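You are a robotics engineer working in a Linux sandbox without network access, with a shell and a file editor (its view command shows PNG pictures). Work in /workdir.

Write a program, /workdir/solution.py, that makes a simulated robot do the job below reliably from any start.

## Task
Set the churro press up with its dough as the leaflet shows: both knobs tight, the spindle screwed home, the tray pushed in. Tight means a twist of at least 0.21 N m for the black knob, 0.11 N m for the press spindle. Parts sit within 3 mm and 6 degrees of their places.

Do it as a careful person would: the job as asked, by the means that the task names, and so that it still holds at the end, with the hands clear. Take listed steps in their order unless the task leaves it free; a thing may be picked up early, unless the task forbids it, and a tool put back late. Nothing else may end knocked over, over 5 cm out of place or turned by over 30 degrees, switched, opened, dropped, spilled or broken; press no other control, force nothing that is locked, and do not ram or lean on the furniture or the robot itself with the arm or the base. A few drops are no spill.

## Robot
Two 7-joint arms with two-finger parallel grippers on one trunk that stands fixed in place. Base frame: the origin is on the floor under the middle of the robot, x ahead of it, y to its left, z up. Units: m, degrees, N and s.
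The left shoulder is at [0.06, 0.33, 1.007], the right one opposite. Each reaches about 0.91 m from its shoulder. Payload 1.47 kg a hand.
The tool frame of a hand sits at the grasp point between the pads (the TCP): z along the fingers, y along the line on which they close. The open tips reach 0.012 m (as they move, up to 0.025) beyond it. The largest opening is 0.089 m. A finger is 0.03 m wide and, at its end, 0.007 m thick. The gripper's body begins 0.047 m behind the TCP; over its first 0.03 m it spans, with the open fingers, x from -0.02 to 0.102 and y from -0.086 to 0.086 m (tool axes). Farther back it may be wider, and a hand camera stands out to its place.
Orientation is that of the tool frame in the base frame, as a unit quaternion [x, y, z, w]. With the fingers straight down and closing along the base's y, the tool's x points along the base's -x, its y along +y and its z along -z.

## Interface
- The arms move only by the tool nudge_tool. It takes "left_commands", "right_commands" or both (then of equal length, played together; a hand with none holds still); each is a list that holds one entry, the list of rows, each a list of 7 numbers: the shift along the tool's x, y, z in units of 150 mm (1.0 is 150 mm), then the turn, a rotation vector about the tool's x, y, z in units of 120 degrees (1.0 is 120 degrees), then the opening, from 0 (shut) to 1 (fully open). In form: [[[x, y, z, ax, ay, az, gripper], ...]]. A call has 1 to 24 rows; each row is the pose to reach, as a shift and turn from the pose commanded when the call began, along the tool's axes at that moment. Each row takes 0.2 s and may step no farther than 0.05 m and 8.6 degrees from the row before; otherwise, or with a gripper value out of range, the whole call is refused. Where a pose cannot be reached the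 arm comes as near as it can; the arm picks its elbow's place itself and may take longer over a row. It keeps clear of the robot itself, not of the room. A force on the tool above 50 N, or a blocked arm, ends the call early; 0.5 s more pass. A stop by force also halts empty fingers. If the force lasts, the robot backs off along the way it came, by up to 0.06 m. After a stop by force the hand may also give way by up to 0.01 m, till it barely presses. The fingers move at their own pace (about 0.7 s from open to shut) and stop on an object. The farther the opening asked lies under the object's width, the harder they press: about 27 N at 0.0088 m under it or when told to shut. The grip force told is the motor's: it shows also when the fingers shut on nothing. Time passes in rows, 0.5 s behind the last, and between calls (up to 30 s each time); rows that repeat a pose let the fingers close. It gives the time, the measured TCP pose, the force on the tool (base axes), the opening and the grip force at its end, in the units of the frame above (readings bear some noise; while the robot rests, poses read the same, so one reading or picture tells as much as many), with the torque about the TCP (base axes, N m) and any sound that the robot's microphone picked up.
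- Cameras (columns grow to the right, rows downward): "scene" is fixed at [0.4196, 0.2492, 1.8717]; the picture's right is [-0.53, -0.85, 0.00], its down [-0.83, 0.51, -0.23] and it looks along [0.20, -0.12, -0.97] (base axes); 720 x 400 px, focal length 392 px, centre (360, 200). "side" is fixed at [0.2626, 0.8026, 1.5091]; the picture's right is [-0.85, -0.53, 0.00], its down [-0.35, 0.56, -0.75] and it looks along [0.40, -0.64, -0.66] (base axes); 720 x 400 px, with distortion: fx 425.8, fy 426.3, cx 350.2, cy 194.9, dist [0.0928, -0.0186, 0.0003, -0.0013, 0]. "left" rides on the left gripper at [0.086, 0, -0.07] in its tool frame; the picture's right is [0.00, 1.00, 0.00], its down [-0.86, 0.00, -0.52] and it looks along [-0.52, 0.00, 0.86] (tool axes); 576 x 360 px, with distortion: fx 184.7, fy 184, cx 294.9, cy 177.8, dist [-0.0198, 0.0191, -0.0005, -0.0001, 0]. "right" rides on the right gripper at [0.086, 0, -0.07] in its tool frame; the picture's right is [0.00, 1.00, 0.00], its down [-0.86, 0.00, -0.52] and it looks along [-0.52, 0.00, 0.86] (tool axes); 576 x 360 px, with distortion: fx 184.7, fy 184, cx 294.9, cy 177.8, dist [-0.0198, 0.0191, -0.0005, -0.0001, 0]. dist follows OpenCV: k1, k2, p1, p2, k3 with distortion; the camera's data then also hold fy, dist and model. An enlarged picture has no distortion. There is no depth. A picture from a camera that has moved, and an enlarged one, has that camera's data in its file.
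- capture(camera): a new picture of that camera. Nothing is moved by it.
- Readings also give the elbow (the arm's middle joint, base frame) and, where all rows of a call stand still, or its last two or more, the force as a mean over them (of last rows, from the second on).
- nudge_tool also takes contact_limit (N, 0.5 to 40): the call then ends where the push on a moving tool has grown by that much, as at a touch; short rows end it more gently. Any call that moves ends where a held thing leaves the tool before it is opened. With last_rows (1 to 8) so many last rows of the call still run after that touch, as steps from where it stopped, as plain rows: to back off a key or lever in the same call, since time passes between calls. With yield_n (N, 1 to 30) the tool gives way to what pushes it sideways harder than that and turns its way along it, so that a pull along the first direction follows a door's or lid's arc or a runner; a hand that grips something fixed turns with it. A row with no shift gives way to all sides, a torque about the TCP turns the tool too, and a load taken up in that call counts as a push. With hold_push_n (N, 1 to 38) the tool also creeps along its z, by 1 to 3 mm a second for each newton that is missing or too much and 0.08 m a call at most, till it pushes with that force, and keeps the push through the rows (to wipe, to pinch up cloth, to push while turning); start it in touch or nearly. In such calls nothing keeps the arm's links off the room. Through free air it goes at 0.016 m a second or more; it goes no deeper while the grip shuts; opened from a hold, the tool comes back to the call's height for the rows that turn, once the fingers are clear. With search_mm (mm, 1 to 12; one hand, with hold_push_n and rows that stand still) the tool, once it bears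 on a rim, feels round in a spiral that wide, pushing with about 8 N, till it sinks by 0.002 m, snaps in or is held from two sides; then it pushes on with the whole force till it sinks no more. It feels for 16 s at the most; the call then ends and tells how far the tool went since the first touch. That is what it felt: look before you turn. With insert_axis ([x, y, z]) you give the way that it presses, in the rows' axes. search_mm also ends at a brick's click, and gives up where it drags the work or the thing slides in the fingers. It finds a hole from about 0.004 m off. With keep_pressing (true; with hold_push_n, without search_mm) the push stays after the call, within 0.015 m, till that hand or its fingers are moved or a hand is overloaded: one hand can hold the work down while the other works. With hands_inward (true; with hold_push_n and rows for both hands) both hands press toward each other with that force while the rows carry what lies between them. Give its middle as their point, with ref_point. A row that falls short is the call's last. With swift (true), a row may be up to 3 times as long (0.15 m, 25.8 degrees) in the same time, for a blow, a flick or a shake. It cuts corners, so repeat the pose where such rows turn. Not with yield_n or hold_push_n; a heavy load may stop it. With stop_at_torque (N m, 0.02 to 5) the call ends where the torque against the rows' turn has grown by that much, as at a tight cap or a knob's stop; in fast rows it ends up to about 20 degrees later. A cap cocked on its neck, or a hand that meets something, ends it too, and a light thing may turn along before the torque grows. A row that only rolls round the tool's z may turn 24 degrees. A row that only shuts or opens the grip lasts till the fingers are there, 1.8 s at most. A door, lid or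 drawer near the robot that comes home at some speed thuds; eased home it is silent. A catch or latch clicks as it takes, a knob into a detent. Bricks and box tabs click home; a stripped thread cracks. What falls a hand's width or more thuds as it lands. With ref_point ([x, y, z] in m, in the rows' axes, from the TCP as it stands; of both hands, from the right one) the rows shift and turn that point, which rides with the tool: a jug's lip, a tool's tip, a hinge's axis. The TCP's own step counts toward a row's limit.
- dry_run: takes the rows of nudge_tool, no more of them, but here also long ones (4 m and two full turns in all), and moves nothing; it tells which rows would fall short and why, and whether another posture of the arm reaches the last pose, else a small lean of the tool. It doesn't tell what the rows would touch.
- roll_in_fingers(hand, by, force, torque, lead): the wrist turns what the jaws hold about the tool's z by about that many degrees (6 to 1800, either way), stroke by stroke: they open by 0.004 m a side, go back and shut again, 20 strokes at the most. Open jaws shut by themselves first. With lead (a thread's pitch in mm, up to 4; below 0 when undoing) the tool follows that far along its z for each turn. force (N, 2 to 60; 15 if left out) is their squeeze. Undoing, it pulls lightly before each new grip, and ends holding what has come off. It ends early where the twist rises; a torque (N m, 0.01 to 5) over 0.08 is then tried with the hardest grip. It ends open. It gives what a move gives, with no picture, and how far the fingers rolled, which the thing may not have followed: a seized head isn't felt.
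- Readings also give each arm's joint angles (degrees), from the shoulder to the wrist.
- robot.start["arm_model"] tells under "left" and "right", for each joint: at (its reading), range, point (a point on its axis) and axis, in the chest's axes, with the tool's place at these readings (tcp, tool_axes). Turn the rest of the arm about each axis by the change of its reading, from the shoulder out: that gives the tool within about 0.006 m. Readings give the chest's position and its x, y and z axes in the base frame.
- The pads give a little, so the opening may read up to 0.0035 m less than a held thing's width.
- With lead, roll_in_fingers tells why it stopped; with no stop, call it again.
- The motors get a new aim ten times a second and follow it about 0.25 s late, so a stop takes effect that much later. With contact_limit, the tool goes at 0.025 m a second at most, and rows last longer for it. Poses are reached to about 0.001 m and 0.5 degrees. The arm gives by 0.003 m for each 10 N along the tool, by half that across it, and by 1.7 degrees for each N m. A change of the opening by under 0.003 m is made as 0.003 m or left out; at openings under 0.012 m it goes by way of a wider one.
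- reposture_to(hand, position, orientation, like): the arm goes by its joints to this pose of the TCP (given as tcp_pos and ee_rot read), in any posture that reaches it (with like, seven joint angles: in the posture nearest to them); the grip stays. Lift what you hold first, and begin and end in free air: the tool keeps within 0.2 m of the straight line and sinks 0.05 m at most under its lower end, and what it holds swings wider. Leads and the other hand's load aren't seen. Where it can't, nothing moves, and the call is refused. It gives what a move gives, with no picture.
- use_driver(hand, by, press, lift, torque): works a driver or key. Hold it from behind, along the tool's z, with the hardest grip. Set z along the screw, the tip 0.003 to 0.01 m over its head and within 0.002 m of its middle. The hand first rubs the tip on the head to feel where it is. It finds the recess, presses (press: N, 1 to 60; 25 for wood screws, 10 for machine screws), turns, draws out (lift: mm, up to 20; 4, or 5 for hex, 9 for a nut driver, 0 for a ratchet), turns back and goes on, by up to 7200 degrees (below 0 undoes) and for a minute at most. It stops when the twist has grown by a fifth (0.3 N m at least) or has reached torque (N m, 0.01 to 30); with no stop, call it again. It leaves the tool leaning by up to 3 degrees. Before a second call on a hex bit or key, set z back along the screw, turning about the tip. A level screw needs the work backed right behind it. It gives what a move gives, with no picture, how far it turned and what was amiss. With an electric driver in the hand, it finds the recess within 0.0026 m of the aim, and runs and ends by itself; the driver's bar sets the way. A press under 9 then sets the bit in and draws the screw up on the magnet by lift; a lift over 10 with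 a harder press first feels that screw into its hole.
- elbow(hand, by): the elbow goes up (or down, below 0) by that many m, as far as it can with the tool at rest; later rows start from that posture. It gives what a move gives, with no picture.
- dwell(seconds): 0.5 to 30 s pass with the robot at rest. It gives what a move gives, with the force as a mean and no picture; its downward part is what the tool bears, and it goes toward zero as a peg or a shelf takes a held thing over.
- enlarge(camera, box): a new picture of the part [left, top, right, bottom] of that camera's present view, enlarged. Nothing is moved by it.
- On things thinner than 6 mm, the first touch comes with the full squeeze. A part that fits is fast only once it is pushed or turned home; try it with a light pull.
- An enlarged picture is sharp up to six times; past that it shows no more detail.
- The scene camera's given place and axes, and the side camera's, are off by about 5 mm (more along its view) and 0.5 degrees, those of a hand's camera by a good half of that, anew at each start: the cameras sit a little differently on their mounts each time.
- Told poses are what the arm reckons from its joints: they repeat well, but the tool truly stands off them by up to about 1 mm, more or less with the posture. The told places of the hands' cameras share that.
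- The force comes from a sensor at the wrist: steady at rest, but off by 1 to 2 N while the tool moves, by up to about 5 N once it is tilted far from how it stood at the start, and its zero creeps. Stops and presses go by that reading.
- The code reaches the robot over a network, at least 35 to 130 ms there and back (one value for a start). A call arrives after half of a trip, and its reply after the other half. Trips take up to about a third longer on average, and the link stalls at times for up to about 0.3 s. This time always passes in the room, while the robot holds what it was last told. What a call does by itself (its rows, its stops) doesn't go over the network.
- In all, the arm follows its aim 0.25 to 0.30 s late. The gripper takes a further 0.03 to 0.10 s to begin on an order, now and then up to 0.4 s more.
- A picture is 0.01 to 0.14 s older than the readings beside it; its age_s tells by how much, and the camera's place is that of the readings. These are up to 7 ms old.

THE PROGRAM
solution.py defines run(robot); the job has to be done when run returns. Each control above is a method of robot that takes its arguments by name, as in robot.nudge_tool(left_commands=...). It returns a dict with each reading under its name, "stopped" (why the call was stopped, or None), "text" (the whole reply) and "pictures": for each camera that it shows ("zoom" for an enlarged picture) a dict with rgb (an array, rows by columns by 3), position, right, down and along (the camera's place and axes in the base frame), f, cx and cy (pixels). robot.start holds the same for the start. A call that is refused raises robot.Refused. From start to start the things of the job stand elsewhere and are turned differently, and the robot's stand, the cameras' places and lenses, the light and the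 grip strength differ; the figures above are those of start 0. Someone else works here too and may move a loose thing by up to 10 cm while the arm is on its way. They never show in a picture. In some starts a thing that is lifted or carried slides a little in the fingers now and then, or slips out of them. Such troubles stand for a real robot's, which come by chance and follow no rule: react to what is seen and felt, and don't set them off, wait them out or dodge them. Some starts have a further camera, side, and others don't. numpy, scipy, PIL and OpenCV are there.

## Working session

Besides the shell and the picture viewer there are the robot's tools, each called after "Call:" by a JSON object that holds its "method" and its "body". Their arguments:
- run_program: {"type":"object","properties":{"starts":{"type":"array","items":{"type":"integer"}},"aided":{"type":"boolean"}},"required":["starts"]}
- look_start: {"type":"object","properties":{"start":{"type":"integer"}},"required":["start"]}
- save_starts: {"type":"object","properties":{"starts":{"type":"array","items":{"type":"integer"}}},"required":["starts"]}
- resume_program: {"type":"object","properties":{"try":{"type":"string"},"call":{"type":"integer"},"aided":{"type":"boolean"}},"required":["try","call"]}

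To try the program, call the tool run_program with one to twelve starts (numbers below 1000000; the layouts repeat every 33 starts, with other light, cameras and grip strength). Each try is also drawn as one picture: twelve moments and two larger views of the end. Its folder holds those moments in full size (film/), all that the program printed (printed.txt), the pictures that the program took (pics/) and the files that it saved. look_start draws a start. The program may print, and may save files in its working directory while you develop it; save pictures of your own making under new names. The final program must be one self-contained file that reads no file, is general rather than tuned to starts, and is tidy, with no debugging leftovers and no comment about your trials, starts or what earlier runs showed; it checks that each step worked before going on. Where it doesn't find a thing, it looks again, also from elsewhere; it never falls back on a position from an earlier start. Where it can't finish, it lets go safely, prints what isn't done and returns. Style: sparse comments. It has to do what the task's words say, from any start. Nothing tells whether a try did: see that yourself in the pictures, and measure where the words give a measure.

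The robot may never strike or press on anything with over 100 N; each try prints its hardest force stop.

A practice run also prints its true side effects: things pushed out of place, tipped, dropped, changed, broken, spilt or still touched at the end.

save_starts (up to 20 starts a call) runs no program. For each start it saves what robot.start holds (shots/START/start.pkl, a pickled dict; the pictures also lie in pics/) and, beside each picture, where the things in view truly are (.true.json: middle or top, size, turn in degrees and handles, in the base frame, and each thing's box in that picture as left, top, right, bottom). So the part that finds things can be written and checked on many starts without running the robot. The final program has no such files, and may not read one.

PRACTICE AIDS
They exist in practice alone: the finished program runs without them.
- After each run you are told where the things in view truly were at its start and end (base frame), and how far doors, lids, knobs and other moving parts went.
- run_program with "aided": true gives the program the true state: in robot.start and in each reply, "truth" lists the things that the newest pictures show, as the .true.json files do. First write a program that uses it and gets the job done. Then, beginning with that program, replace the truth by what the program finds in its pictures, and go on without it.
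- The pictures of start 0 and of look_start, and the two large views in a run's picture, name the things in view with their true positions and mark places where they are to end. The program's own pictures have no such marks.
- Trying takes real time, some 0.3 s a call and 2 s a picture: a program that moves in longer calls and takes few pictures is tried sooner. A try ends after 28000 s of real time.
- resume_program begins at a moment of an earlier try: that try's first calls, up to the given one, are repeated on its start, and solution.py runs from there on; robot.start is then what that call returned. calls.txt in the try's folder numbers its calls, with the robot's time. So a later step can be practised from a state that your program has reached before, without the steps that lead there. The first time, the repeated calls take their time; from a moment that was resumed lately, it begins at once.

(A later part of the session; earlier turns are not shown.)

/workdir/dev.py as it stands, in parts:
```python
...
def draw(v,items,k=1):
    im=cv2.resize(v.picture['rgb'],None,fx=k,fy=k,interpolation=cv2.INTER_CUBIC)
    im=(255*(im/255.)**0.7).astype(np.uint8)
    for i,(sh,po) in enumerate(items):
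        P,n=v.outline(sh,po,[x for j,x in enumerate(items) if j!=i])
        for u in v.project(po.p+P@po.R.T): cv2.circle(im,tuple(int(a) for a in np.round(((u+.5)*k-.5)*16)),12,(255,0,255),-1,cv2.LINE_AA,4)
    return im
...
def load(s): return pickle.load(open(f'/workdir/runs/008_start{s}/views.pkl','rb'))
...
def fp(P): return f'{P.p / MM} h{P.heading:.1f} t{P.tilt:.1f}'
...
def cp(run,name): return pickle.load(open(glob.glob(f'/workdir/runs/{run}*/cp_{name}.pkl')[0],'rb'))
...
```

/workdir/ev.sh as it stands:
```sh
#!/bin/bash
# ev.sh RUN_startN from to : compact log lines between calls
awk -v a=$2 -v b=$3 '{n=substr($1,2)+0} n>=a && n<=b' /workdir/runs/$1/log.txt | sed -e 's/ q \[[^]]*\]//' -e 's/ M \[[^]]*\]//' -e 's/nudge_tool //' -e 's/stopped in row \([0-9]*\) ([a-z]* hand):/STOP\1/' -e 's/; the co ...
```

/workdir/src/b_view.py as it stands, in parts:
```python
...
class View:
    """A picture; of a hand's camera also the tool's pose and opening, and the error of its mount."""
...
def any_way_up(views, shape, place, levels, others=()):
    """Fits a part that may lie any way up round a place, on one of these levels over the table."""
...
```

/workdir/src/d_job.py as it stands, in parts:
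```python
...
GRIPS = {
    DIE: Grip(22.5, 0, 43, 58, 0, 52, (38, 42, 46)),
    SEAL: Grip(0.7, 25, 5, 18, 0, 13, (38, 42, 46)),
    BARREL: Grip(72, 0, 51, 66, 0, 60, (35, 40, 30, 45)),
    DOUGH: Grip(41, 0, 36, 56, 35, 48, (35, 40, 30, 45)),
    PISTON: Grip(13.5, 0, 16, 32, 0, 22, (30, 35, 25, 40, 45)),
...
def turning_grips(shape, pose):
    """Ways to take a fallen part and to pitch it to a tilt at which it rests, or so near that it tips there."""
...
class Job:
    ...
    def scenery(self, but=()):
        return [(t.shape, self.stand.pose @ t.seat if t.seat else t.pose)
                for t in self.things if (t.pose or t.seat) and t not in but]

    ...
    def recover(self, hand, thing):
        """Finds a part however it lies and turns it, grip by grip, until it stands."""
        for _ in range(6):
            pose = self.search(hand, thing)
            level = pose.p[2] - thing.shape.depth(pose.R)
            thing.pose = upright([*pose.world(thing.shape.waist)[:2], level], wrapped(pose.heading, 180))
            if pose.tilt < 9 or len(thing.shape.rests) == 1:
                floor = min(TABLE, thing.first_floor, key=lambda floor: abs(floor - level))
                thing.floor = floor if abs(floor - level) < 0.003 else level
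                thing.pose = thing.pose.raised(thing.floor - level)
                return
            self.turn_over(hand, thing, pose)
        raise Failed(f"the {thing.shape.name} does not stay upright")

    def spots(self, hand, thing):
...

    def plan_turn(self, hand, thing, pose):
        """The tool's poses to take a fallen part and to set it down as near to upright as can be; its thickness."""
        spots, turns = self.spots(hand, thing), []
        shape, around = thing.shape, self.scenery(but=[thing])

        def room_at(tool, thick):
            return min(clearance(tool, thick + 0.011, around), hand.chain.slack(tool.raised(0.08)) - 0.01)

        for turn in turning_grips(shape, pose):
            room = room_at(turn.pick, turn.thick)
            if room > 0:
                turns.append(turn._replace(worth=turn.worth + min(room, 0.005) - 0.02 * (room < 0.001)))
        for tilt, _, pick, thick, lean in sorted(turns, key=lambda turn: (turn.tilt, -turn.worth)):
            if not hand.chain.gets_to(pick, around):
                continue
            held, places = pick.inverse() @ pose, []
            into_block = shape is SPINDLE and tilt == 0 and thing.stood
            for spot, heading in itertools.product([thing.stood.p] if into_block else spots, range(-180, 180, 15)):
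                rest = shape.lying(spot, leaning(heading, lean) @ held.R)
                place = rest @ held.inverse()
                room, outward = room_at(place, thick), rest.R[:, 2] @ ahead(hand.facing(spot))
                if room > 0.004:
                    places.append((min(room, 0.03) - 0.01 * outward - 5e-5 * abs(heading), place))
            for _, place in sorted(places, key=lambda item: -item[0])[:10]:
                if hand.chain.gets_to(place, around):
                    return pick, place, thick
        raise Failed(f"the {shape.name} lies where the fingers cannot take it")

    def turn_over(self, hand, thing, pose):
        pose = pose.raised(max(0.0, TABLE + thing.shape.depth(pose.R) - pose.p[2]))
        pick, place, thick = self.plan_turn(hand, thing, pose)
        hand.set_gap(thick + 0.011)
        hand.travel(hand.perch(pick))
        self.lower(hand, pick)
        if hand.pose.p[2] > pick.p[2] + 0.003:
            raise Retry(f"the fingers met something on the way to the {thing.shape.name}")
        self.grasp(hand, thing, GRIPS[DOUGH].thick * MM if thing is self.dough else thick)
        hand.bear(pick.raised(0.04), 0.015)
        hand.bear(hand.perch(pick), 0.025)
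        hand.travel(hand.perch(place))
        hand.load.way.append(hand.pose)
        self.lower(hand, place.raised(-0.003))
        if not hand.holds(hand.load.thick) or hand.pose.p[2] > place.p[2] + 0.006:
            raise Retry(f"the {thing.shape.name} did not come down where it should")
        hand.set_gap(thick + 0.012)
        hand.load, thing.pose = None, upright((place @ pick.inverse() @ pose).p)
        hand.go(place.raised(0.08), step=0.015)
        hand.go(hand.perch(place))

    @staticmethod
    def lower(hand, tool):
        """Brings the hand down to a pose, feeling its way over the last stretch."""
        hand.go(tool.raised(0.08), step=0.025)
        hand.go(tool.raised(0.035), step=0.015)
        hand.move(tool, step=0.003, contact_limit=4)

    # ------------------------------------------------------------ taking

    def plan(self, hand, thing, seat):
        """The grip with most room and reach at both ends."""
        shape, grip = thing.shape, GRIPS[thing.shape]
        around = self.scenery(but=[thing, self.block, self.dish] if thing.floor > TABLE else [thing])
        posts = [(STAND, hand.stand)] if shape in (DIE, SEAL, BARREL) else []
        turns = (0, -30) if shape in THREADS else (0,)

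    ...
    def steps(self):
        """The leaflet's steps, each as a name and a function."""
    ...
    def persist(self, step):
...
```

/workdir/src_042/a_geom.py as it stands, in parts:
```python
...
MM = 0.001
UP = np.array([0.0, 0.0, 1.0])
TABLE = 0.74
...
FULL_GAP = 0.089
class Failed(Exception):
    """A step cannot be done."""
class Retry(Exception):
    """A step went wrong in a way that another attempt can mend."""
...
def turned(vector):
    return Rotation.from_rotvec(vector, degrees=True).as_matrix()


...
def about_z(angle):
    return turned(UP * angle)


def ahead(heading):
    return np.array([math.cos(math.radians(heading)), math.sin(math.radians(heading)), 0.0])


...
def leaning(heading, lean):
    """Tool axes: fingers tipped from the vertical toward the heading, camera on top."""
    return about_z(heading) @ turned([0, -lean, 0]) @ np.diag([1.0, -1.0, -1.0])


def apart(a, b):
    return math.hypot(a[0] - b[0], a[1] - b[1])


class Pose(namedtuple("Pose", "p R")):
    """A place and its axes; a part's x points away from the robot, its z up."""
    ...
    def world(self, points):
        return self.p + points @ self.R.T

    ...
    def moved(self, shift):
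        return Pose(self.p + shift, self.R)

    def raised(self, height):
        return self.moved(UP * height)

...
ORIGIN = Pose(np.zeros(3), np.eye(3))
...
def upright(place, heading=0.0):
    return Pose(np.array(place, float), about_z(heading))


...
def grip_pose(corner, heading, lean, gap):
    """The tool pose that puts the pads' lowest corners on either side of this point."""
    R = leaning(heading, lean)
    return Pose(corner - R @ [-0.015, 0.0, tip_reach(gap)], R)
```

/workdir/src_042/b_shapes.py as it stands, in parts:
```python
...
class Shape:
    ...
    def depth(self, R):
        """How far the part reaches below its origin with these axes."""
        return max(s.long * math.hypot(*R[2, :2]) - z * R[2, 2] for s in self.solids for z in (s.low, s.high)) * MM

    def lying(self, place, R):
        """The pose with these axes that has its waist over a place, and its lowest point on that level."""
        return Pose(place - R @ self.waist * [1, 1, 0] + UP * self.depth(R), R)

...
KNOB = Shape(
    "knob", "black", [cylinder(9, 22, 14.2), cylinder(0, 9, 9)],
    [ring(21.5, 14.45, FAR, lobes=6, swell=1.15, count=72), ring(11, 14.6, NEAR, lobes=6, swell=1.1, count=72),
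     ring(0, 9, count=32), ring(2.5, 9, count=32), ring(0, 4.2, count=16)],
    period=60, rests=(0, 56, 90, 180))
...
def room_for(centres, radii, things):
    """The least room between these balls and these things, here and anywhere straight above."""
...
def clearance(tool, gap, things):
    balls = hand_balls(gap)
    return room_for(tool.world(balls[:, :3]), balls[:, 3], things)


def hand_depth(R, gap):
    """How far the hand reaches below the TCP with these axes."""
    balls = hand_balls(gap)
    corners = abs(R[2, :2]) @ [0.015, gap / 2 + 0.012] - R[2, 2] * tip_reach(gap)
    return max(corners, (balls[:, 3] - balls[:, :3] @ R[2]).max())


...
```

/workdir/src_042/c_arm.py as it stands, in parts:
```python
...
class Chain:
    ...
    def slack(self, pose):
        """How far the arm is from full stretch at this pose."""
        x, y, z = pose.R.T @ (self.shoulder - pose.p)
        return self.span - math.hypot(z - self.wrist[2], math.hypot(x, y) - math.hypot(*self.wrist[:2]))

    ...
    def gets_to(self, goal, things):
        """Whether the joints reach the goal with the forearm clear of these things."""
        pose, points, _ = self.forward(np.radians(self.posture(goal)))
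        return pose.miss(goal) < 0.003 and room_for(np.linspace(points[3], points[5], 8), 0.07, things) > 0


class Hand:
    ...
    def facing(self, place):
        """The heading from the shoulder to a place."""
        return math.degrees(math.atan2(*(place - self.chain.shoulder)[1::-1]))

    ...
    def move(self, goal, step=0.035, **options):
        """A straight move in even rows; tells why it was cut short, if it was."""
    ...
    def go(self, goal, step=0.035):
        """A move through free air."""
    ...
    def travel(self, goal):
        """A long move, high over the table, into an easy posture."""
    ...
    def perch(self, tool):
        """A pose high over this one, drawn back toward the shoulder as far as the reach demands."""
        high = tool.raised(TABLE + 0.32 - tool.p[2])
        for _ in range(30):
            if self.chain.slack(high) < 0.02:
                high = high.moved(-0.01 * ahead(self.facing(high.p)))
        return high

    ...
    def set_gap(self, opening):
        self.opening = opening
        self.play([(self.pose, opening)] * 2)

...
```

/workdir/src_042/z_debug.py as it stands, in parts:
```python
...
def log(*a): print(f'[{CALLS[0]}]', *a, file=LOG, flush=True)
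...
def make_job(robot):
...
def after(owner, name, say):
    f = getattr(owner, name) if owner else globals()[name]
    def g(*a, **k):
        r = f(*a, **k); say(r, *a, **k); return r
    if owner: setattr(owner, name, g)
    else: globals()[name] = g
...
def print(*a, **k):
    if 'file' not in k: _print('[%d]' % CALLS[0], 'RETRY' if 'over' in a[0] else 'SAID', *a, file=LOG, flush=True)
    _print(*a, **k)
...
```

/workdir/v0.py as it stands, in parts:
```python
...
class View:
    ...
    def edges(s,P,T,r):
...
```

Call:
{"method": "run_program", "body": {"starts": [103]}}

```text
start 103: the program ran to its end; ended at 1199 s after 712 calls; force stops 0; side effects: none; picture: runs/044_start103/film.png
truly, at the start (base frame, m): press stand middle [0.686, 0.117, 0.84], turned -117.0 degrees; star die middle [0.759, 0.487, 0.771], turned -103.0 degrees; barrel seal middle [0.546, 0.417, 0.742], turned -93.0 degrees; press barrel middle [0.622, 0.287, 0.79], turned -77.0 degrees; chilled dough middle [0.677, -0.293, 0.773], turned -114.0 degrees; press piston middle [0.646, 0.411, 0.755], turned -71.0 degrees; press yoke middle [0.794, -0.205, 0.753], turned -75.0 degrees; catch tray middle [0.64, -0.083, 0.75], turned -98.0 degrees; black knob middle [0.582, -0.199, 0.751], turned -72.0 degrees; black knob middle [0.695, -0.18, 0.751], turned -97.0 degrees; press spindle middle [0.737, 0.389, 0.796], turned -103.0 degrees; dough dish middle [0.677, -0.293, 0.743], turned -114.0 degrees
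truly, at the end (base frame, m): press stand middle [0.686, 0.117, 0.84], turned -117.0 degrees; star die middle [0.709, 0.106, 0.811], turned -119.0 degrees; barrel seal middle [0.709, 0.106, 0.817], turned -122.0 degrees; press barrel middle [0.709, 0.105, 0.87], turned -99.0 degrees; chilled dough middle [0.71, 0.105, 0.857], turned -90.0 degrees; press piston middle [0.709, 0.105, 0.901], turned -96.0 degrees; press yoke middle [0.708, 0.106, 0.933], turned -117.0 degrees; catch tray middle [0.683, 0.12, 0.764], turned -117.0 degrees; black knob middle [0.736, 0.161, 0.942], turned -52.0 degrees; black knob middle [0.681, 0.05, 0.942], turned -115.0 degrees; press spindle middle [0.708, 0.106, 0.97], turned -117.0 degrees; dough dish middle [0.677, -0.293, 0.743], turned -114.0 degrees; parts block middle [0.748, 0.439, 0.755], turned -102.0 degrees
```

```bash
cd /workdir && sed -n '45,80p' src/z_debug.py | cut -c1-330; cat build.py | cut -c1-200; grep STEP runs/044_start103/log.txt; sed -n '262,325p' runs/043_start103/calls.txt | awk '{printf "%s:%s ",$1,substr($4,1,3)}'; echo; python3 - <<'E'
import re
L=open('/workdir/runs/044_start103/log.txt').read().splitlines()
print([l[:150] for l in L if 'TWIST' in l.upper()][-6:])
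E
```

```text
    keep = {k: v for k, v in job.robot.start.items() if k in ('arm_model', 'chest position', 'chest axes')}
    keep['pictures'] = {s: {k: (np.zeros(v.shape[:2] + (0,)) if k == 'rgb' else v) for k, v in job.robot.start['pictures'][s].items()} for s in ('left', 'right')}
    d = dict(call=CALLS[0], start=keep, hands=[(T(h.mount), T(h.stand), h.opening, {k: v for k, v in h.state.items() if k.startswith(h.side)}) for h in (job.left, job.right)], things=[(T(t.pose), T(t.seat)) for t in job.things], turned=[t.turned for t in job.things], more=[(t.trust, T(t.stood), t.floor) for t in job.things])
    pickle.dump(d, open(f'cp_{name}.pkl', 'wb')); log('CHECKPOINT', name)
def make_job(robot):
    robot = Spy(robot)
    if not RESUME: return Job(robot)
    d = pickle.loads(base64.b64decode(RESUME)); CALLS[0] = d['call']; P = lambda p: None if p is None else Pose(*p)
    robot.start = {**d['hands'][0][3], **d['hands'][1][3], **robot.start, **d['start']}
    job = Job(robot)
    for h, (m, s, o, _) in zip((job.left, job.right), d['hands']): h.mount, h.stand, h.opening = P(m), P(s), o
    for t, (p, s) in zip(job.things, d['things']): t.pose, t.seat = P(p), P(s)
    for t, a in zip(job.things, d.get("turned", [])): t.turned = a
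    for t, (a, b, c) in zip(job.things, d.get("more", [])): t.trust, t.stood, t.floor = a, P(b), c
    return job
NAMES = dict(die='star die', seal='barrel seal', barrel='press barrel', dough='chilled dough', piston='press piston', yoke='press yoke', knob='black knob', spindle='press spindle', tray='catch tray')
def watching(method):
    def g(s, hand, thing, *a, **k):
        WATCH[:] = [NAMES[thing.shape.name]]
        return method(s, hand, thing, *a, **k)
    return g
Job.fit_part, Job.take, Job.screw = watching(Job.fit_part), watching(Job.take), watching(Job.screw)
def after(owner, name, say):
    f = getattr(owner, name) if owner else globals()[name]
    def g(*a, **k):
        r = f(*a, **k); say(r, *a, **k); return r
    if owner: setattr(owner, name, g)
    else: globals()[name] = g
after(Job, 'sight_fitted', lambda r, s, h, t, seat: log('SEATED', t.shape.name, fp(r.pose), (r.pose.p - seat.p) / MM, round(r.match, 2), round(t.turned)))
def _lead(r, views, shape, place, levels, others=()):
    if len(views) > 1:
        log('LEAD', round(r.match, 2), fp(r.pose))
        pickle.dump(dict(views=[dict(picture=v.picture, eye=tuple(v.eye), tool=tuple(v.tool), gap=v.gap) for v in views], name=shape.name, place=place, scenery=[(a.name, tuple(b)) for a, b in others]), open(f'lead{CALLS[0]}.pkl', 'wb'))
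after(None, 'any_way_up', _lead)
after(Job, 'plan_turn', lambda r, s, h, t, pose: log('TURN', fp(pose), '->', fp(r[1] @ r[0].inverse() @ pose), 'inhand', r[0].local(pose.world(t.shape.waist)) / MM))
after(Hand, 'twist', lambda r, *a: log('TWIST', round(r, 2)))
import sys,base64,pickle,glob
# build.py [exp.py [run_dir checkpoint]]
s=''.join(open(f'/workdir/src/{f}.py').read().rstrip('\n')+'\n\n\n' for f in('a_geom','b_shapes','b_view','c_arm','d_job')).rstrip('\n')+'\n'
if len(sys.argv)>1:
    r=''
    if len(sys.argv)>2:
        d=glob.glob(f'/workdir/runs/{sys.argv[2]}*')[0]; b=open(f'{d}/cp_{sys.argv[3]}.pkl','rb').read(); r=base64.b64encode(b).decode(); print(d,'call',pickle.loads(b)['call'])
    s+=open('/workdir/src/z_debug.py').read()+f'RESUME={r!r}\n'+open(sys.argv[1]).read()
open('/workdir/solution.py','w').write(s); compile(s,'s','exec')
[0] STEP 0 fit the die 0.0 0.0
[43] STEP 1 fit the seal 68.1 3.3
[70] STEP 2 fit the barrel 102.5 3.3
[99] STEP 3 put the dough in 140.3 3.3
[142] STEP 4 centre the dough 143.9 200.2
[142] STEP 5 put the piston in 143.9 200.2
[173] STEP 6 fit the yoke 239.7 205.1
[203] STEP 7 put the left knob on 243.2 280.9
[239] STEP 8 put the right knob on 243.2 326.6
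[270] STEP 9 tighten the left knob 243.2 363.8
[411] STEP 10 tighten the right knob 648.1 367.4
[554] STEP 11 put the spindle in 931.8 367.4
[588] STEP 12 screw the spindle home 971.5 367.4
[676] STEP 13 push the tray in 1146.9 367.4
262:nud 263:rep 264:enl 265:rep 266:enl 267:rep 268:enl 269:rep 270:enl 271:rep 272:enl 273:rep 274:enl 275:enl 276:nud 277:rep 278:nud 279:nud 280:nud 281:nud 282:nud 283:nud 284:rep 285:nud 286:nud 287:nud 288:nud 289:nud 290:nud 291:rep 292:enl 293:rep 294:enl 295:rep 296:enl 297:rep 298:enl 299:rep 300:enl 301:enl 302:nud 303:rep 304:nud 305:nud 306:nud 307:nud 308:nud 309:nud 310:nud 311:rep 312:enl 313:rep 314:enl 315:rep 316:enl 317:rep 318:enl 319:rep 320:enl 321:rep 322:enl 323:enl 324:nud 325:rep 
['[655] TWIST 0.1', '[658] TWIST 0.17', '[661] TWIST 0.19', '[664] TWIST 0.17', '[667] TWIST 0.46', '[670] TWIST 0.6']
```

```bash
cd /workdir && cat > exp103.py <<'E'
def run(robot):
    job=make_job(robot)
    try:
        k=job.knobs[1]; k.trust=-1; k.pose=upright([0.70,-0.03,TABLE]); job.right.opening=job.right.gap
        job.persist(list(job.steps())[8][1]); log('DONE')
    except Exception: log(traceback.format_exc())
E
python3 build.py exp103.py 044_start103 7
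```

```text
/workdir/runs/044_start103 call 239
```

Call:
{"method": "resume_program", "body": {"try": "043_start103", "call": 262, "aided": true}}

```text
start 103: the program ran to its end; ended at 531 s after 65 calls; force stops 0; side effects: none; picture: runs/045_start103/film.png
truly, at the start (base frame, m): press stand middle [0.686, 0.117, 0.84], turned -117.0 degrees; star die middle [0.759, 0.487, 0.771], turned -103.0 degrees; barrel seal middle [0.546, 0.417, 0.742], turned -93.0 degrees; press barrel middle [0.622, 0.287, 0.79], turned -77.0 degrees; chilled dough middle [0.677, -0.293, 0.773], turned -114.0 degrees; press piston middle [0.646, 0.411, 0.755], turned -71.0 degrees; press yoke middle [0.794, -0.205, 0.753], turned -75.0 degrees; catch tray middle [0.64, -0.083, 0.75], turned -98.0 degrees; black knob middle [0.582, -0.199, 0.751], turned -72.0 degrees; black knob middle [0.695, -0.18, 0.751], turned -97.0 degrees; press spindle middle [0.737, 0.389, 0.796], turned -103.0 degrees; dough dish middle [0.677, -0.293, 0.743], turned -114.0 degrees
truly, at the end (base frame, m): press stand middle [0.686, 0.117, 0.84], turned -117.0 degrees; star die middle [0.709, 0.105, 0.811], turned -123.0 degrees; barrel seal middle [0.709, 0.105, 0.817], turned -122.0 degrees; press barrel middle [0.709, 0.105, 0.87], turned -99.0 degrees; chilled dough middle [0.709, 0.107, 0.857], turned -92.0 degrees; press piston middle [0.708, 0.104, 0.901], turned -99.0 degrees; press yoke middle [0.709, 0.106, 0.933], turned -117.0 degrees; catch tray middle [0.64, -0.083, 0.75], turned -98.0 degrees; black knob middle [0.737, 0.161, 0.949], turned -68.0 degrees; black knob middle [0.883, -0.132, 0.753], turned 116.0 degrees; press spindle middle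 [0.737, 0.391, 0.796], turned -102.0 degrees; dough dish middle [0.677, -0.294, 0.743], turned -114.0 degrees; parts block middle [0.748, 0.44, 0.755], turned -102.0 degrees
Starting this step over: the knob did not come down where it should.
```

```bash
cd /workdir && ./ev.sh 045_start103 239 320 170 | grep -v FIT | cut -c1-170 | head -90; tail -8 runs/045_start103/log.txt | cut -c1-200
```

```text
[240] reposture_to r [ 578.4 -12.8 1010. ] F [-0.1 -0.1 -0.2] gap 37.9 0.0 
[240] T [0.737,0.161,0.949] -68.0 0 [0.938,0.961]
[240] T [0.814,-0.063,0.753] 50.0 56 [0.73,0.777]
[242] reposture_to r [ 609.1 -71.7 1010.2] F [ 0. 0.1 -0.1] gap 37.9 0.1 
[244] reposture_to r [ 658.6 16.9 1009.2] F [-0.1 -0.1 0.2] gap 37.9 0.0 
[246] reposture_to r [ 568.7 -151.6 1010.2] F [-0.2 0.1 0. ] gap 37.9 0.0 
[248] reposture_to r [ 744.8 -229. 1009.7] F [-0.2 0. 0.2] gap 37.9 0.0 
[249] LEAD 0.64 [805.42 -64.54 748.15] h65.0 t53.6
[250] reposture_to r [ 499.3 -303.1 1009.7] F [-0.2 -0.1 0.1] gap 37.9 0.2 
[252] TURN [805.42 -64.54 748.15] h65.0 t53.6 -> [ 591.14 -190.68 747.47] h-93.2 t56.1 inhand [ 0. 0. 14.75]
[253] r [ 500.2 -303.3 1009.7] F [ 0. -0.1 0. ] gap 37.9 0.0 
[254] reposture_to r [ 764.9 -80.1 1059.6] F [-0.1 0. 0. ] gap 37.9 0.0 
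[255] r [811.4 -65.1 850.7] F [-0.2 0. 0.1] gap 37.9 0.2 
[256] r [812.4 -63.7 806. ] F [-0.5 0. 0.2] gap 37.9 0.1 
[257] r [811.8 -64.3 771.3] F [ 0. -0.1 0.2] gap 37.9 0.1 cl4 
[258] r [811.7 -64.3 771.3] F [ 0. -0.2 0.4] gap 30.0 27.6 
[258] T [0.814,-0.065,0.754] 53.0 57 [0.73,0.777]
[259] r [811.3 -63. 811.2] F [0.2 0.2 0.1] gap 30.0 28.0 
[259] T [0.813,-0.064,0.793] 53.0 58 [0.77,0.817]
[260] r [ 763.9 -80.8 1059.3] F [-0.3 -0.3 0.2] gap 30.0 28.0 
[260] T [0.766,-0.081,1.042] 53.0 58 [1.018,1.065]
[261] reposture_to r [ 726.6 -113.2 1043.8] F [-0.1 0.9 -0.3] gap 0.0 22.2 stopped (right hand): the held thing left the tool
[261] T [0.817,-0.053,0.758] 169.0 89 [0.738,0.778]
[262] r [ 586. -197.2 847.6] F [0. 0. 0.1] gap 0.0 22.6 
[262] T [0.883,-0.132,0.753] 116.0 61 [0.735,0.772]
[263] r [ 584.9 -193.7 846. ] F [ 0.1 -0.1 -0.1] gap 0.0 22.8 
[264] r [ 584.5 -193.9 802.5] F [0.2 0. 0.1] gap 0.0 22.8 
[265] r [ 584.9 -194.2 768.7] F [0.1 0. 0.6] gap 0.0 22.9 cl4 STOP13 
[265] RETRY Starting this step over: the knob did not come down where it should.
[266] r [ 584.9 -194. 768.9] F [0. 0.2 0.8] gap 36.0 0.1 
[267] r [ 584.6 -194.4 808.6] F [ 0.1 -0.1 -0.1] gap 36.0 0.0 
[268] r [ 585. -194.3 888.9] F [ 0.1 0. -0.1] gap 36.0 0.1 
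[269] r [ 565.1 -199. 1060.8] F [-0.1 -0.1 0. ] gap 36.0 0.0 
[270] reposture_to r [ 578.3 -12. 1010.1] F [ 0. -0.1 -0.1] gap 36.0 0.0 
[272] reposture_to r [ 487.4 -219.5 1009.8] F [ 0. -0.2 -0.3] gap 36.0 0.1 
[274] reposture_to r [ 418.6 -324.1 1009.7] F [0.3 0.2 0.2] gap 36.0 0.0 
[276] reposture_to r [ 351. -436.7 1009.8] F [0.2 0.3 0. ] gap 36.0 0.2 
[278] reposture_to r [ 329.4 -568.1 1009.6] F [0.1 0.3 0. ] gap 36.0 0.0 
[279] LEAD 0.3 [ 480.25 -478.11 736.59] h33.8 t5.9
[280] reposture_to r [ 583.8 -178.9 1010.6] F [0.3 0.1 0. ] gap 36.0 0.1 
[282] reposture_to r [ 615.1 142.6 1009.8] F [-0.4 0.3 -0.3] gap 36.0 0.0 
[284] reposture_to r [ 559.4 -38.7 1010.2] F [ 0.1 -0.1 0. ] gap 36.0 0.0 
[286] reposture_to r [ 745.1 -79.9 1010.3] F [ 0. 0.2 -0.1] gap 36.0 0.0 
[287] LEAD 0.43 [779.69 100.03 761.37] h-111.1 t50.5
[288] reposture_to r [ 587.4 142.9 1010.2] F [ 0.1 0.1 -0.1] gap 36.0 0.0 
[290] reposture_to r [ 535.8 -39.7 1010.5] F [ 0.1 -0.2 0. ] gap 36.0 0.0 
[292] reposture_to r [ 722.5 -78.9 1010.2] F [0.1 0.2 0. ] gap 36.0 0.0 
[293] LEAD 0.38 [779.02 94.93 765.86] h-87.5 t87.5
[294] reposture_to r [ 533.5 -50.2 1010.2] F [ 0.2 0.2 -0.1] gap 36.0 0.0 
[296] reposture_to r [ 730.7 -31.1 1010.5] F [-0.1 0.2 -0.2] gap 36.0 0.1 
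[298] reposture_to r [ 625.8 -191.9 1010.2] F [ 0.2 0.2 -0.3] gap 36.0 0.1 
[300] reposture_to r [ 792.7 -284.6 1009.9] F [0.2 0.3 0. ] gap 36.0 0.1 
[301] LEAD 0.6 [ 878.74 -123.49 749.89] h30.1 t57.6
[302] reposture_to r [ 500.1 -303.1 1010.2] F [0.2 0.1 0.2] gap 36.0 0.1 
[304] Traceback (most recent call last):
    pick, place, thick = self.plan_turn(hand, thing, pose)
                         ~~~~~~~~~~~~~~^^^^^^^^^^^^^^^^^^^
  File "solution.py", line 1584, in g
    r = f(*a, **k); say(r, *a, **k); return r
  File "solution.py", line 1079, in plan_turn
    raise Failed(f"the {shape.name} lies where the fingers cannot take it")
<run_path>.Failed: the knob lies where the fingers cannot take it
```

```bash
cd /workdir && cat > t68.py <<'E'
from dev import *
log=lambda *a:None
exec(open('src/d_job.py').read())
c=cp('044_start103','7'); st=c['start']
class R: start={**st,**c['hands'][0][3],**c['hands'][1][3]}
job=Job(R); P=lambda p: None if p is None else Pose(*p)
for t,(p,s) in zip(job.things,c['things']): t.pose,t.seat=P(p),P(s)
d=pickle.load(open('runs/045_start103/lead301.pkl','rb'))
vs=[]
for w in d['views']:
    v=View(w['picture'],ORIGIN,Pose(*w['tool']),w['gap']); v.eye=Pose(*w['eye']); vs.append(v)
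pose=any_way_up(vs,KNOB,d['place'],[0,.005,.013,.03]).pose
hand=job.right; thing=job.knobs[1]; around=job.scenery(but=[thing])
if __name__=='__main__':
  print(fp(pose),'axis to',math.degrees(math.atan2(pose.R[1,2],pose.R[0,2])),'facing',hand.facing(pose.p),'span',hand.chain.span,hand.chain.wrist,hand.chain.shoulder)
  for lean in (30,40,45,50,55,60,65,70): 
    t=Pose(pose.world(KNOB.waist),leaning(hand.facing(pose.p),lean)); print(lean,round(hand.chain.slack(t),3),round(hand.chain.slack(t.raised(.08)),3),round(hand_depth(t.R,.03),4),end=' | ')
  T=list(turning_grips(KNOB,pose)); print('\n',len(T))
  for t in sorted(T,key=lambda t:-hand.chain.slack(t.pick.raised(.08)))[:6]:
    print(t.tilt,round(t.worth,4),'slack',round(hand.chain.slack(t.pick.raised(.08)),3),'clear',round(clearance(t.pick,t.thick+.011,around),3),'z',t.pick.R[:,2],hand.chain.gets_to(t.pick,around))
E
python3 t68.py; grep -n "def hand_depth" -A8 src/*.py; grep -n "def clearance" -B14 -A22 src/*.py | cut -d- -f3- | head -60
```

```text
[ 878.74 -123.49  749.89] h30.1 t57.6 axis to -65.40253935666234 facing 14.162284204317361 span 0.648838628668254 [ 0.06 -0.05 -0.25] [ 0.06 -0.33  1.01]
30 -0.013 -0.009 0.0289 | 40 0.009 0.018 0.0285 | 45 0.017 0.028 0.0281 | 50 0.022 0.036 0.0273 | 55 0.024 0.041 0.0264 | 60 0.024 0.043 0.0253 | 65 0.02 0.043 0.0261 | 70 0.014 0.039 0.0487 | 
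 250
56 -0.001 slack -0.008 clear 0.08 z [ 0.48  0.08 -0.88] False
56 -0.0006 slack -0.008 clear 0.09 z [ 0.48  0.08 -0.88] False
56 -0.0009 slack -0.017 clear 0.087 z [ 0.43  0.15 -0.89] False
56 -0.0005 slack -0.017 clear 0.114 z [ 0.43  0.15 -0.89] False
0 -0.0002 slack -0.023 clear 0.12 z [ 0.37  0.22 -0.9 ] False
56 -0.0002 slack -0.023 clear 0.12 z [ 0.37  0.22 -0.9 ] False
src/b_shapes.py:172:def hand_depth(R, gap):
src/b_shapes.py-173-    """How far the hand reaches below the TCP with these axes."""
src/b_shapes.py-174-    balls = hand_balls(gap)
src/b_shapes.py-175-    corners = abs(R[2, :2]) @ [0.015, gap / 2 + 0.012] - R[2, 2] * tip_reach(gap)
src/b_shapes.py-176-    return max(corners, (balls[:, 3] - balls[:, :3] @ R[2]).max())
src/b_shapes.py-177-
src/b_shapes.py-178-
src/b_shapes.py-179-def fingers(gap):
src/b_shapes.py-180-    """The gripper as its camera sees it, in the tool's frame."""
    return np.array(side + [(x, -y, z, r) for x, y, z, r in side] + middle) * MM


def room_for(centres, radii, things):
    """The least room between these balls and these things, here and anywhere straight above."""
    room = 1.0
    for shape, pose in things:
        x, y, z = pose.local(centres).T / MM
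        for solid in shape.solids:
            distance = np.hypot(np.maximum(solid.distance(x, y), 0), np.maximum(z - solid.high, 0))
            room = min(room, (distance * MM - radii).min())
    return room


src/b_shapes.py:167:def clearance(tool, gap, things):
    balls = hand_balls(gap)
    return room_for(tool.world(balls[:, :3]), balls[:, 3], things)


def hand_depth(R, gap):
    """How far the hand reaches below the TCP with these axes."""
    balls = hand_balls(gap)
    corners = abs(R[2, :2]) @ [0.015, gap / 2 + 0.012] - R[2, 2] * tip_reach(gap)
    return max(corners, (balls[:, 3] - balls[:, :3] @ R[2]).max())


def fingers(gap):
    """The gripper as its camera sees it, in the tool's frame."""
    half, tip = gap / 2 / MM, tip_reach(gap) / MM
    parts = [(tip - 40, tip + 1, 16.5, 5, half + 4), (tip - 62, tip - 12, 14, 6, half + 8),
             (-90, tip - 50, 14, 22, half + 16)]
    return [Solid(-120, -47, 25, 55, 0)] + [Solid(*size, 0, y=side * y) for side in (1, -1) for *size, y in parts]
```

View /workdir/runs/045_start103/film.png

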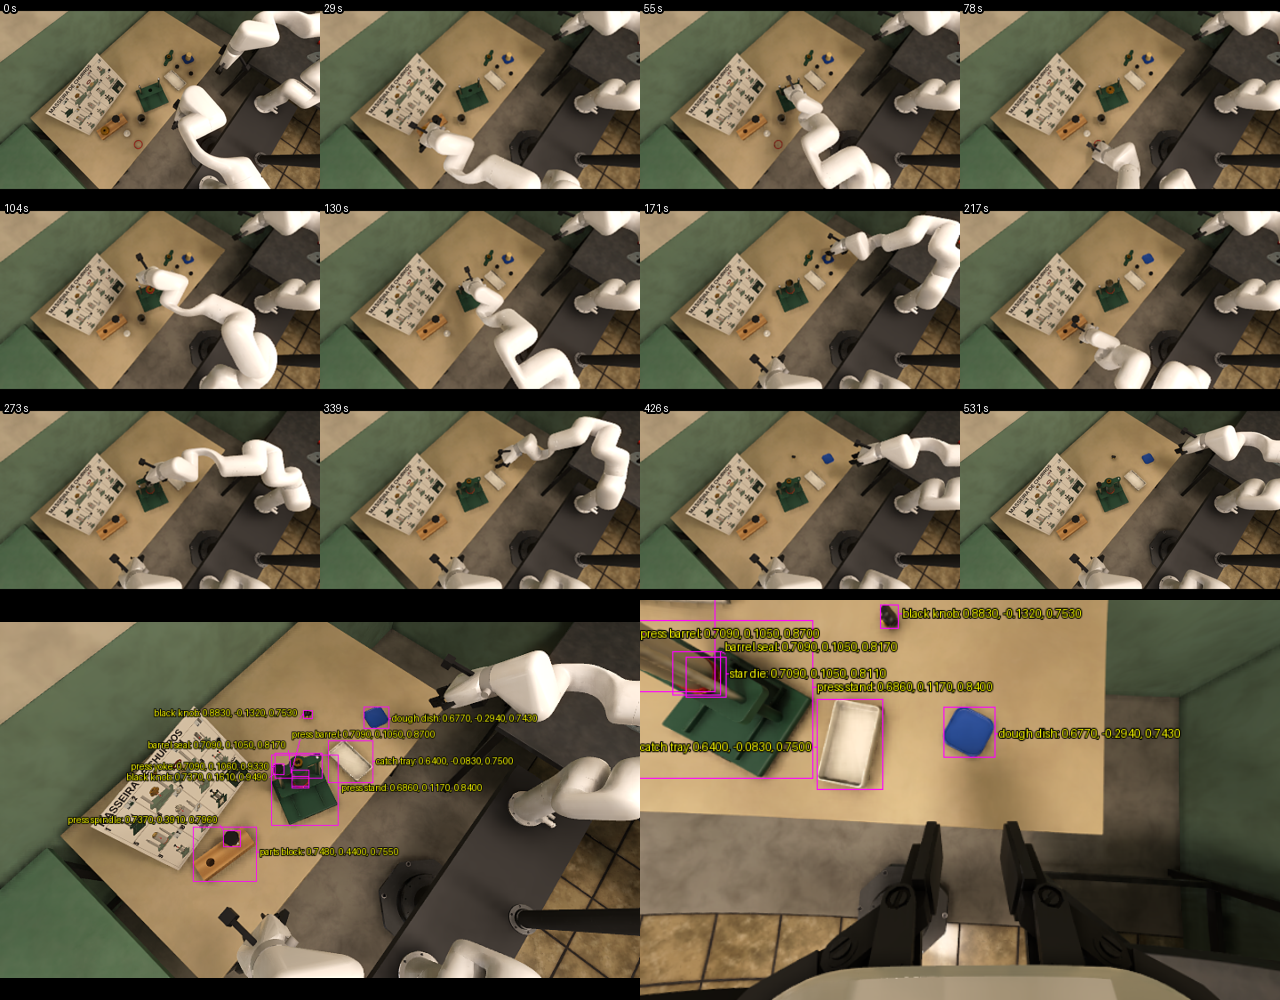

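```bash
cd /workdir && grep -n "def grip_pose" -B8 -A8 src/*.py | cut -d- -f3- && python3 - <<'E'
p='src/d_job.py'; s=open(p).read()
def rep(a,b):
    global s
    assert s.count(a)==1,a
    s=s.replace(a,b)
rep('''                return
            self.turn_over(hand, thing, pose)
''','''                return
            pose, spots = pose.raised(max(0.0, TABLE - level)), self.spots(hand, thing)
            turn = self.plan_turn(hand, thing, pose, spots)
            if turn:
                self.turn_over(hand, thing, pose, *turn)
            else:
                self.draw_clear(hand, thing, *self.plan_draw(hand, thing, pose, spots))
''')
rep('''    def plan_turn(self, hand, thing, pose):
        """The tool's poses to take a fallen part and to set it down as near to upright as can be; its thickness."""
        spots, turns = self.spots(hand, thing), []
        shape, around = thing.shape, self.scenery(but=[thing])
''','''    def plan_turn(self, hand, thing, pose, spots):
        """The tool's poses to take a fallen part and to set it down as near to upright as can be; its thickness."""
        shape, around, turns = thing.shape, self.scenery(but=[thing]), []
''')
rep('''                    return pick, place, thick
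        raise Failed(f"the {shape.name} lies where the fingers cannot take it")

    def turn_over(self, hand, thing, pose):
        pose = pose.raised(max(0.0, TABLE + thing.shape.depth(pose.R) - pose.p[2]))
        pick, place, thick = self.plan_turn(hand, thing, pose)
''','''                    return pick, place, thick
        return None

    def plan_draw(self, hand, thing, pose, spots):
        """The tool's pose and opening to pinch a part just as it lies, and a free way over the table from there."""
        shape, around, draws = thing.shape, self.scenery(but=[thing]), []
        waist = pose.world(shape.waist)
        points = np.vstack([pose.world(shape.edges[:, :3] * MM), pose.p]) - waist
        shifts = [(spot - waist) * [1, 1, 0] * 0.1 / max(0.1, apart(spot, waist)) for spot in spots]
        for swing, lean in itertools.product(range(-90, 91, 15), range(10, 61, 10)):
            heading = hand.facing(waist) + swing
            tool = grip_pose(np.r_[waist[:2], TABLE + 0.002], heading, lean, 0)
            opening = 2 * abs(points @ ahead(heading + 90)).max() + 0.012
            if opening < FULL_GAP and pose.p[2] - shape.depth(pose.R) < TABLE + 0.005:
                for shift in shifts:
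                    room = min(0.01, hand.chain.slack(tool) - 0.005,
                               *(clearance(tool.moved(shift * share / 5), opening, around) for share in range(6)))
                    draws.append((room, room + 0.1 * (np.linalg.norm(shift) - opening), tool, opening, shift))
        for room, _, tool, opening, shift in sorted(draws, key=lambda draw: -draw[1]):
            if room > 0 and hand.chain.gets_to(tool, around):
                return tool, opening, shift
        raise Failed(f"the {shape.name} lies where the fingers cannot take it")

    def draw_clear(self, hand, thing, tool, opening, shift):
        """Draws a part that no grip can turn to where there is more reach and room."""
        hand.set_gap(opening)
        hand.travel(hand.perch(tool))
        self.lower(hand, tool)
        if hand.pose.p[2] > tool.p[2] + 0.003:
            raise Retry(f"the fingers met something on the way to the {thing.shape.name}")
        hand.set_gap(GRIPS[thing.shape].shut * MM)
        hand.move(hand.pose.raised(0.004))
        hand.move(hand.pose.moved(shift), step=0.005, contact_limit=5)
        hand.set_gap(opening)
        thing.pose = upright([*hand.pose.p[:2], TABLE])
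        hand.go(hand.pose.raised(0.08), step=0.015)

    def turn_over(self, hand, thing, pose, pick, place, thick):
''')
open(p,'w').write(s)
p='src/z_debug.py'; s=open(p).read()
rep("lambda r, s, h, t, pose: log('TURN',","lambda r, s, h, t, pose, spots: r and log('TURN',")
s+="after(Job, 'plan_draw', lambda r, *a: log('DRAW', fp(r[0]), round(r[1] / MM), r[2] / MM))\n"
open(p,'w').write(s)
E
cat > t69.py <<'E'
import os
os.environ['OMP_NUM_THREADS']='1'; os.environ['OPENBLAS_NUM_THREADS']='1'
from t68 import *
import time, collections
from multiprocessing import Pool
def spots(hand,thing):
    middle=np.array([0.6,hand.chain.shoulder[1]*0.9,TABLE]); around=job.scenery(but=[thing])
    grid=middle+np.mgrid[-3:7,-14:15,0:1].reshape(3,-1).T*0.02
    return sorted(grid,key=lambda s:0.1*apart(s,middle)-min(room_for(s[None],0,around),0.08))[:12]
SP=spots(hand,thing)
def one(seed):
    rng=np.random.default_rng(seed); around=job.scenery(but=[thing])
    while True:
        p=np.array([rng.uniform(.55,.92),rng.uniform(-.35,.1),TABLE])
        if room_for(p[None]+UP*.005,0.018,around)>0: break
    pose=KNOB.lying(p,about_z(rng.uniform(0,360))@turned([rng.choice([56,56,180]),0,0])); t0=time.time()
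    if job.plan_turn(hand,thing,pose,SP): r='turn'
    else:
        try: job.plan_draw(hand,thing,pose,SP); r='draw'
        except Failed: r='fail'
    return r,round(apart(p,hand.chain.shoulder),2),round(room_for(p[None]+UP*.005,0,around),3),time.time()-t0
if __name__=='__main__':
    t0=time.time(); t,o,s=job.plan_draw(hand,thing,pose,SP); print(fp(t),o,s,hand.chain.slack(t),time.time()-t0)
    with Pool(2) as p: R=p.map(one,range(120),1)
    print(collections.Counter(r[0] for r in R),max(r[3] for r in R))
    for k in('draw','fail'): print(k,sorted(r[1:3] for r in R if r[0]==k))
E
timeout 570 python3 t69.py
```

```text
    return Pose(np.array(place, float), about_z(heading))


def tip_reach(gap):
    """How far the finger tips stand beyond the TCP; they swing on links."""
    return math.sqrt(0.055 ** 2 - (gap / 2 - 0.009) ** 2) - 0.030


src/a_geom.py:121:def grip_pose(corner, heading, lean, gap):
    """The tool pose that puts the pads' lowest corners on either side of this point."""
    R = leaning(heading, lean)
    return Pose(corner - R @ [-0.015, 0.0, tip_reach(gap)], R)


[ 875.62 -132.81  769.08] h163.3 t130.0 0.045573132126993376 [-0.08 -0.05 -0.  ] 0.015765053028854892 2.8308401107788086
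Counter({'turn': 97, 'fail': 13, 'draw': 10}) 3.2341489791870117
draw [(0.83, np.float64(0.164)), (0.83, np.float64(0.166)), (0.85, np.float64(0.063)), (0.85, np.float64(0.149)), (0.85, np.float64(0.164)), (0.86, np.float64(0.095)), (0.86, np.float64(0.106)), (0.87, np.float64(0.17)), (0.87, np.float64(0.187)), (0.88, np.float64(0.115))]
fail [(0.68, np.float64(0.021)), (0.71, np.float64(0.025)), (0.88, np.float64(0.201)), (0.89, np.float64(0.106)), (0.89, np.float64(0.116)), (0.9, np.float64(0.07)), (0.9, np.float64(0.163)), (0.9, np.float64(0.171)), (0.91, np.float64(0.143)), (0.93, np.float64(0.121)), (0.93, np.float64(0.121)), (0.93, np.float64(0.16)), (0.94, np.float64(0.127))]
```

```bash
cd /workdir && head -2 runs/045_start103/calls.txt; tail -3 runs/045_start103/calls.txt; sed -i 's/upright(\[0.70,-0.03,TABLE\])/upright([0.80,-0.15,TABLE])/' exp103.py && python3 build.py exp103.py 044_start103 7
```

```text
1 3.3 s reposture_to
2 7.2 s reposture_to
325 529.3 s reposture_to
326 529.4 s enlarge
327 530.5 s enlarge
/workdir/runs/044_start103 call 239
```

Call:
{"method": "resume_program", "body": {"try": "045_start103", "call": 325, "aided": true}}

```text
start 103: the program ran to its end; ended at 603 s after 25 calls; force stops 0; side effects: none; picture: runs/046_start103/film.png
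truly, at the start (base frame, m): press stand middle [0.686, 0.117, 0.84], turned -117.0 degrees; star die middle [0.759, 0.487, 0.771], turned -103.0 degrees; barrel seal middle [0.546, 0.417, 0.742], turned -93.0 degrees; press barrel middle [0.622, 0.287, 0.79], turned -77.0 degrees; chilled dough middle [0.677, -0.293, 0.773], turned -114.0 degrees; press piston middle [0.646, 0.411, 0.755], turned -71.0 degrees; press yoke middle [0.794, -0.205, 0.753], turned -75.0 degrees; catch tray middle [0.64, -0.083, 0.75], turned -98.0 degrees; black knob middle [0.582, -0.199, 0.751], turned -72.0 degrees; black knob middle [0.695, -0.18, 0.751], turned -97.0 degrees; press spindle middle [0.737, 0.389, 0.796], turned -103.0 degrees; dough dish middle [0.677, -0.293, 0.743], turned -114.0 degrees
truly, at the end (base frame, m): press stand middle [0.686, 0.117, 0.84], turned -117.0 degrees; star die middle [0.709, 0.105, 0.811], turned -123.0 degrees; barrel seal middle [0.709, 0.105, 0.817], turned -122.0 degrees; press barrel middle [0.709, 0.105, 0.87], turned -99.0 degrees; press yoke middle [0.709, 0.106, 0.933], turned -117.0 degrees; catch tray middle [0.64, -0.083, 0.75], turned -98.0 degrees; black knob middle [0.737, 0.161, 0.949], turned -68.0 degrees; black knob middle [0.69, -0.094, 0.757], turned 36.0 degrees; press spindle middle [0.737, 0.391, 0.796], turned -102.0 degrees; dough dish middle [0.677, -0.294, 0.743], turned -114.0 degrees; parts block middle [0.748, 0.44, 0.755], turned -102.0 degrees
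```

```bash
cd /workdir && ./ev.sh 046_start103 239 420 150 | grep -E "LEAD|TURN|DRAW|RETRY|DONE| T |STOP|Failed|SEATED" | cut -c1-140 | head -50
```

```text
[240] T [0.737,0.161,0.949] -68.0 0 [0.938,0.961]
[240] T [0.69,-0.094,0.757] 36.0 61 [0.739,0.776]
[249] LEAD 0.52 [886.32 167.82 744.88] h84.9 t53.5
[255] LEAD 0.48 [774.4 96.13 777.89] h-120.1 t45.9
[261] LEAD 0.54 [691.38 -95.31 770.81] h-33.2 t153.1
```

```bash
cd /workdir && tail -4 runs/046_start103/log.txt | cut -c1-160; ls runs/046_start103/pics | grep png | tr '\n' ' '; cat > t70.py <<'E'
from t68 import *
d=pickle.load(open('runs/046_start103/lead261.pkl','rb')); vs=[]
for w in d['views']:
    v=View(w['picture'],ORIGIN,Pose(*w['tool']),w['gap']); v.eye=Pose(*w['eye']); vs.append(v)
known=[(SHAPES[a],Pose(*b)) for a,b in d['scenery']]
f=any_way_up(vs,KNOB,d['place'],[0,.005,.013,.03],known); print(fp(f.pose),f.match)
cv2.imwrite('o103.png',np.hstack([draw(v,[(KNOB,f.pose)],1) for v in vs])[::1,::1,::-1])
E
python3 t70.py; grep -n "^TRAY" -A6 src/b_shapes.py
```

```text
  File "solution.py", line 1103, in plan_draw
    raise Failed(f"the {shape.name} lies where the fingers cannot take it")
<run_path>.Failed: the knob lies where the fingers cannot take it

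373_zoom.png 375_zoom.png 377_zoom.png 379_zoom.png 381_zoom.png 384_zoom.png 386_zoom.png 388_zoom.png 390_zoom.png 392_zoom.png 394_zoom.png 397_zoom.png 398_zoom.png [691.38 -95.31 770.81] h-33.2 t153.1 0.5435684647302904
142:TRAY = Shape(
143-    "tray", "white", [Solid(0, 19.5, 75, 41, 8)], [frame(19.5, 75.2, 41.2, 8), frame(19.5, 72.3, 38.3, 7)], period=180)
144-
145-
146-def hand_balls(gap):
147-    """Balls (x, y, z, radius in the tool's frame) that cover the hand, its camera and the wrist."""
148-    half, tip = gap / 2 / MM, tip_reach(gap) / MM
```

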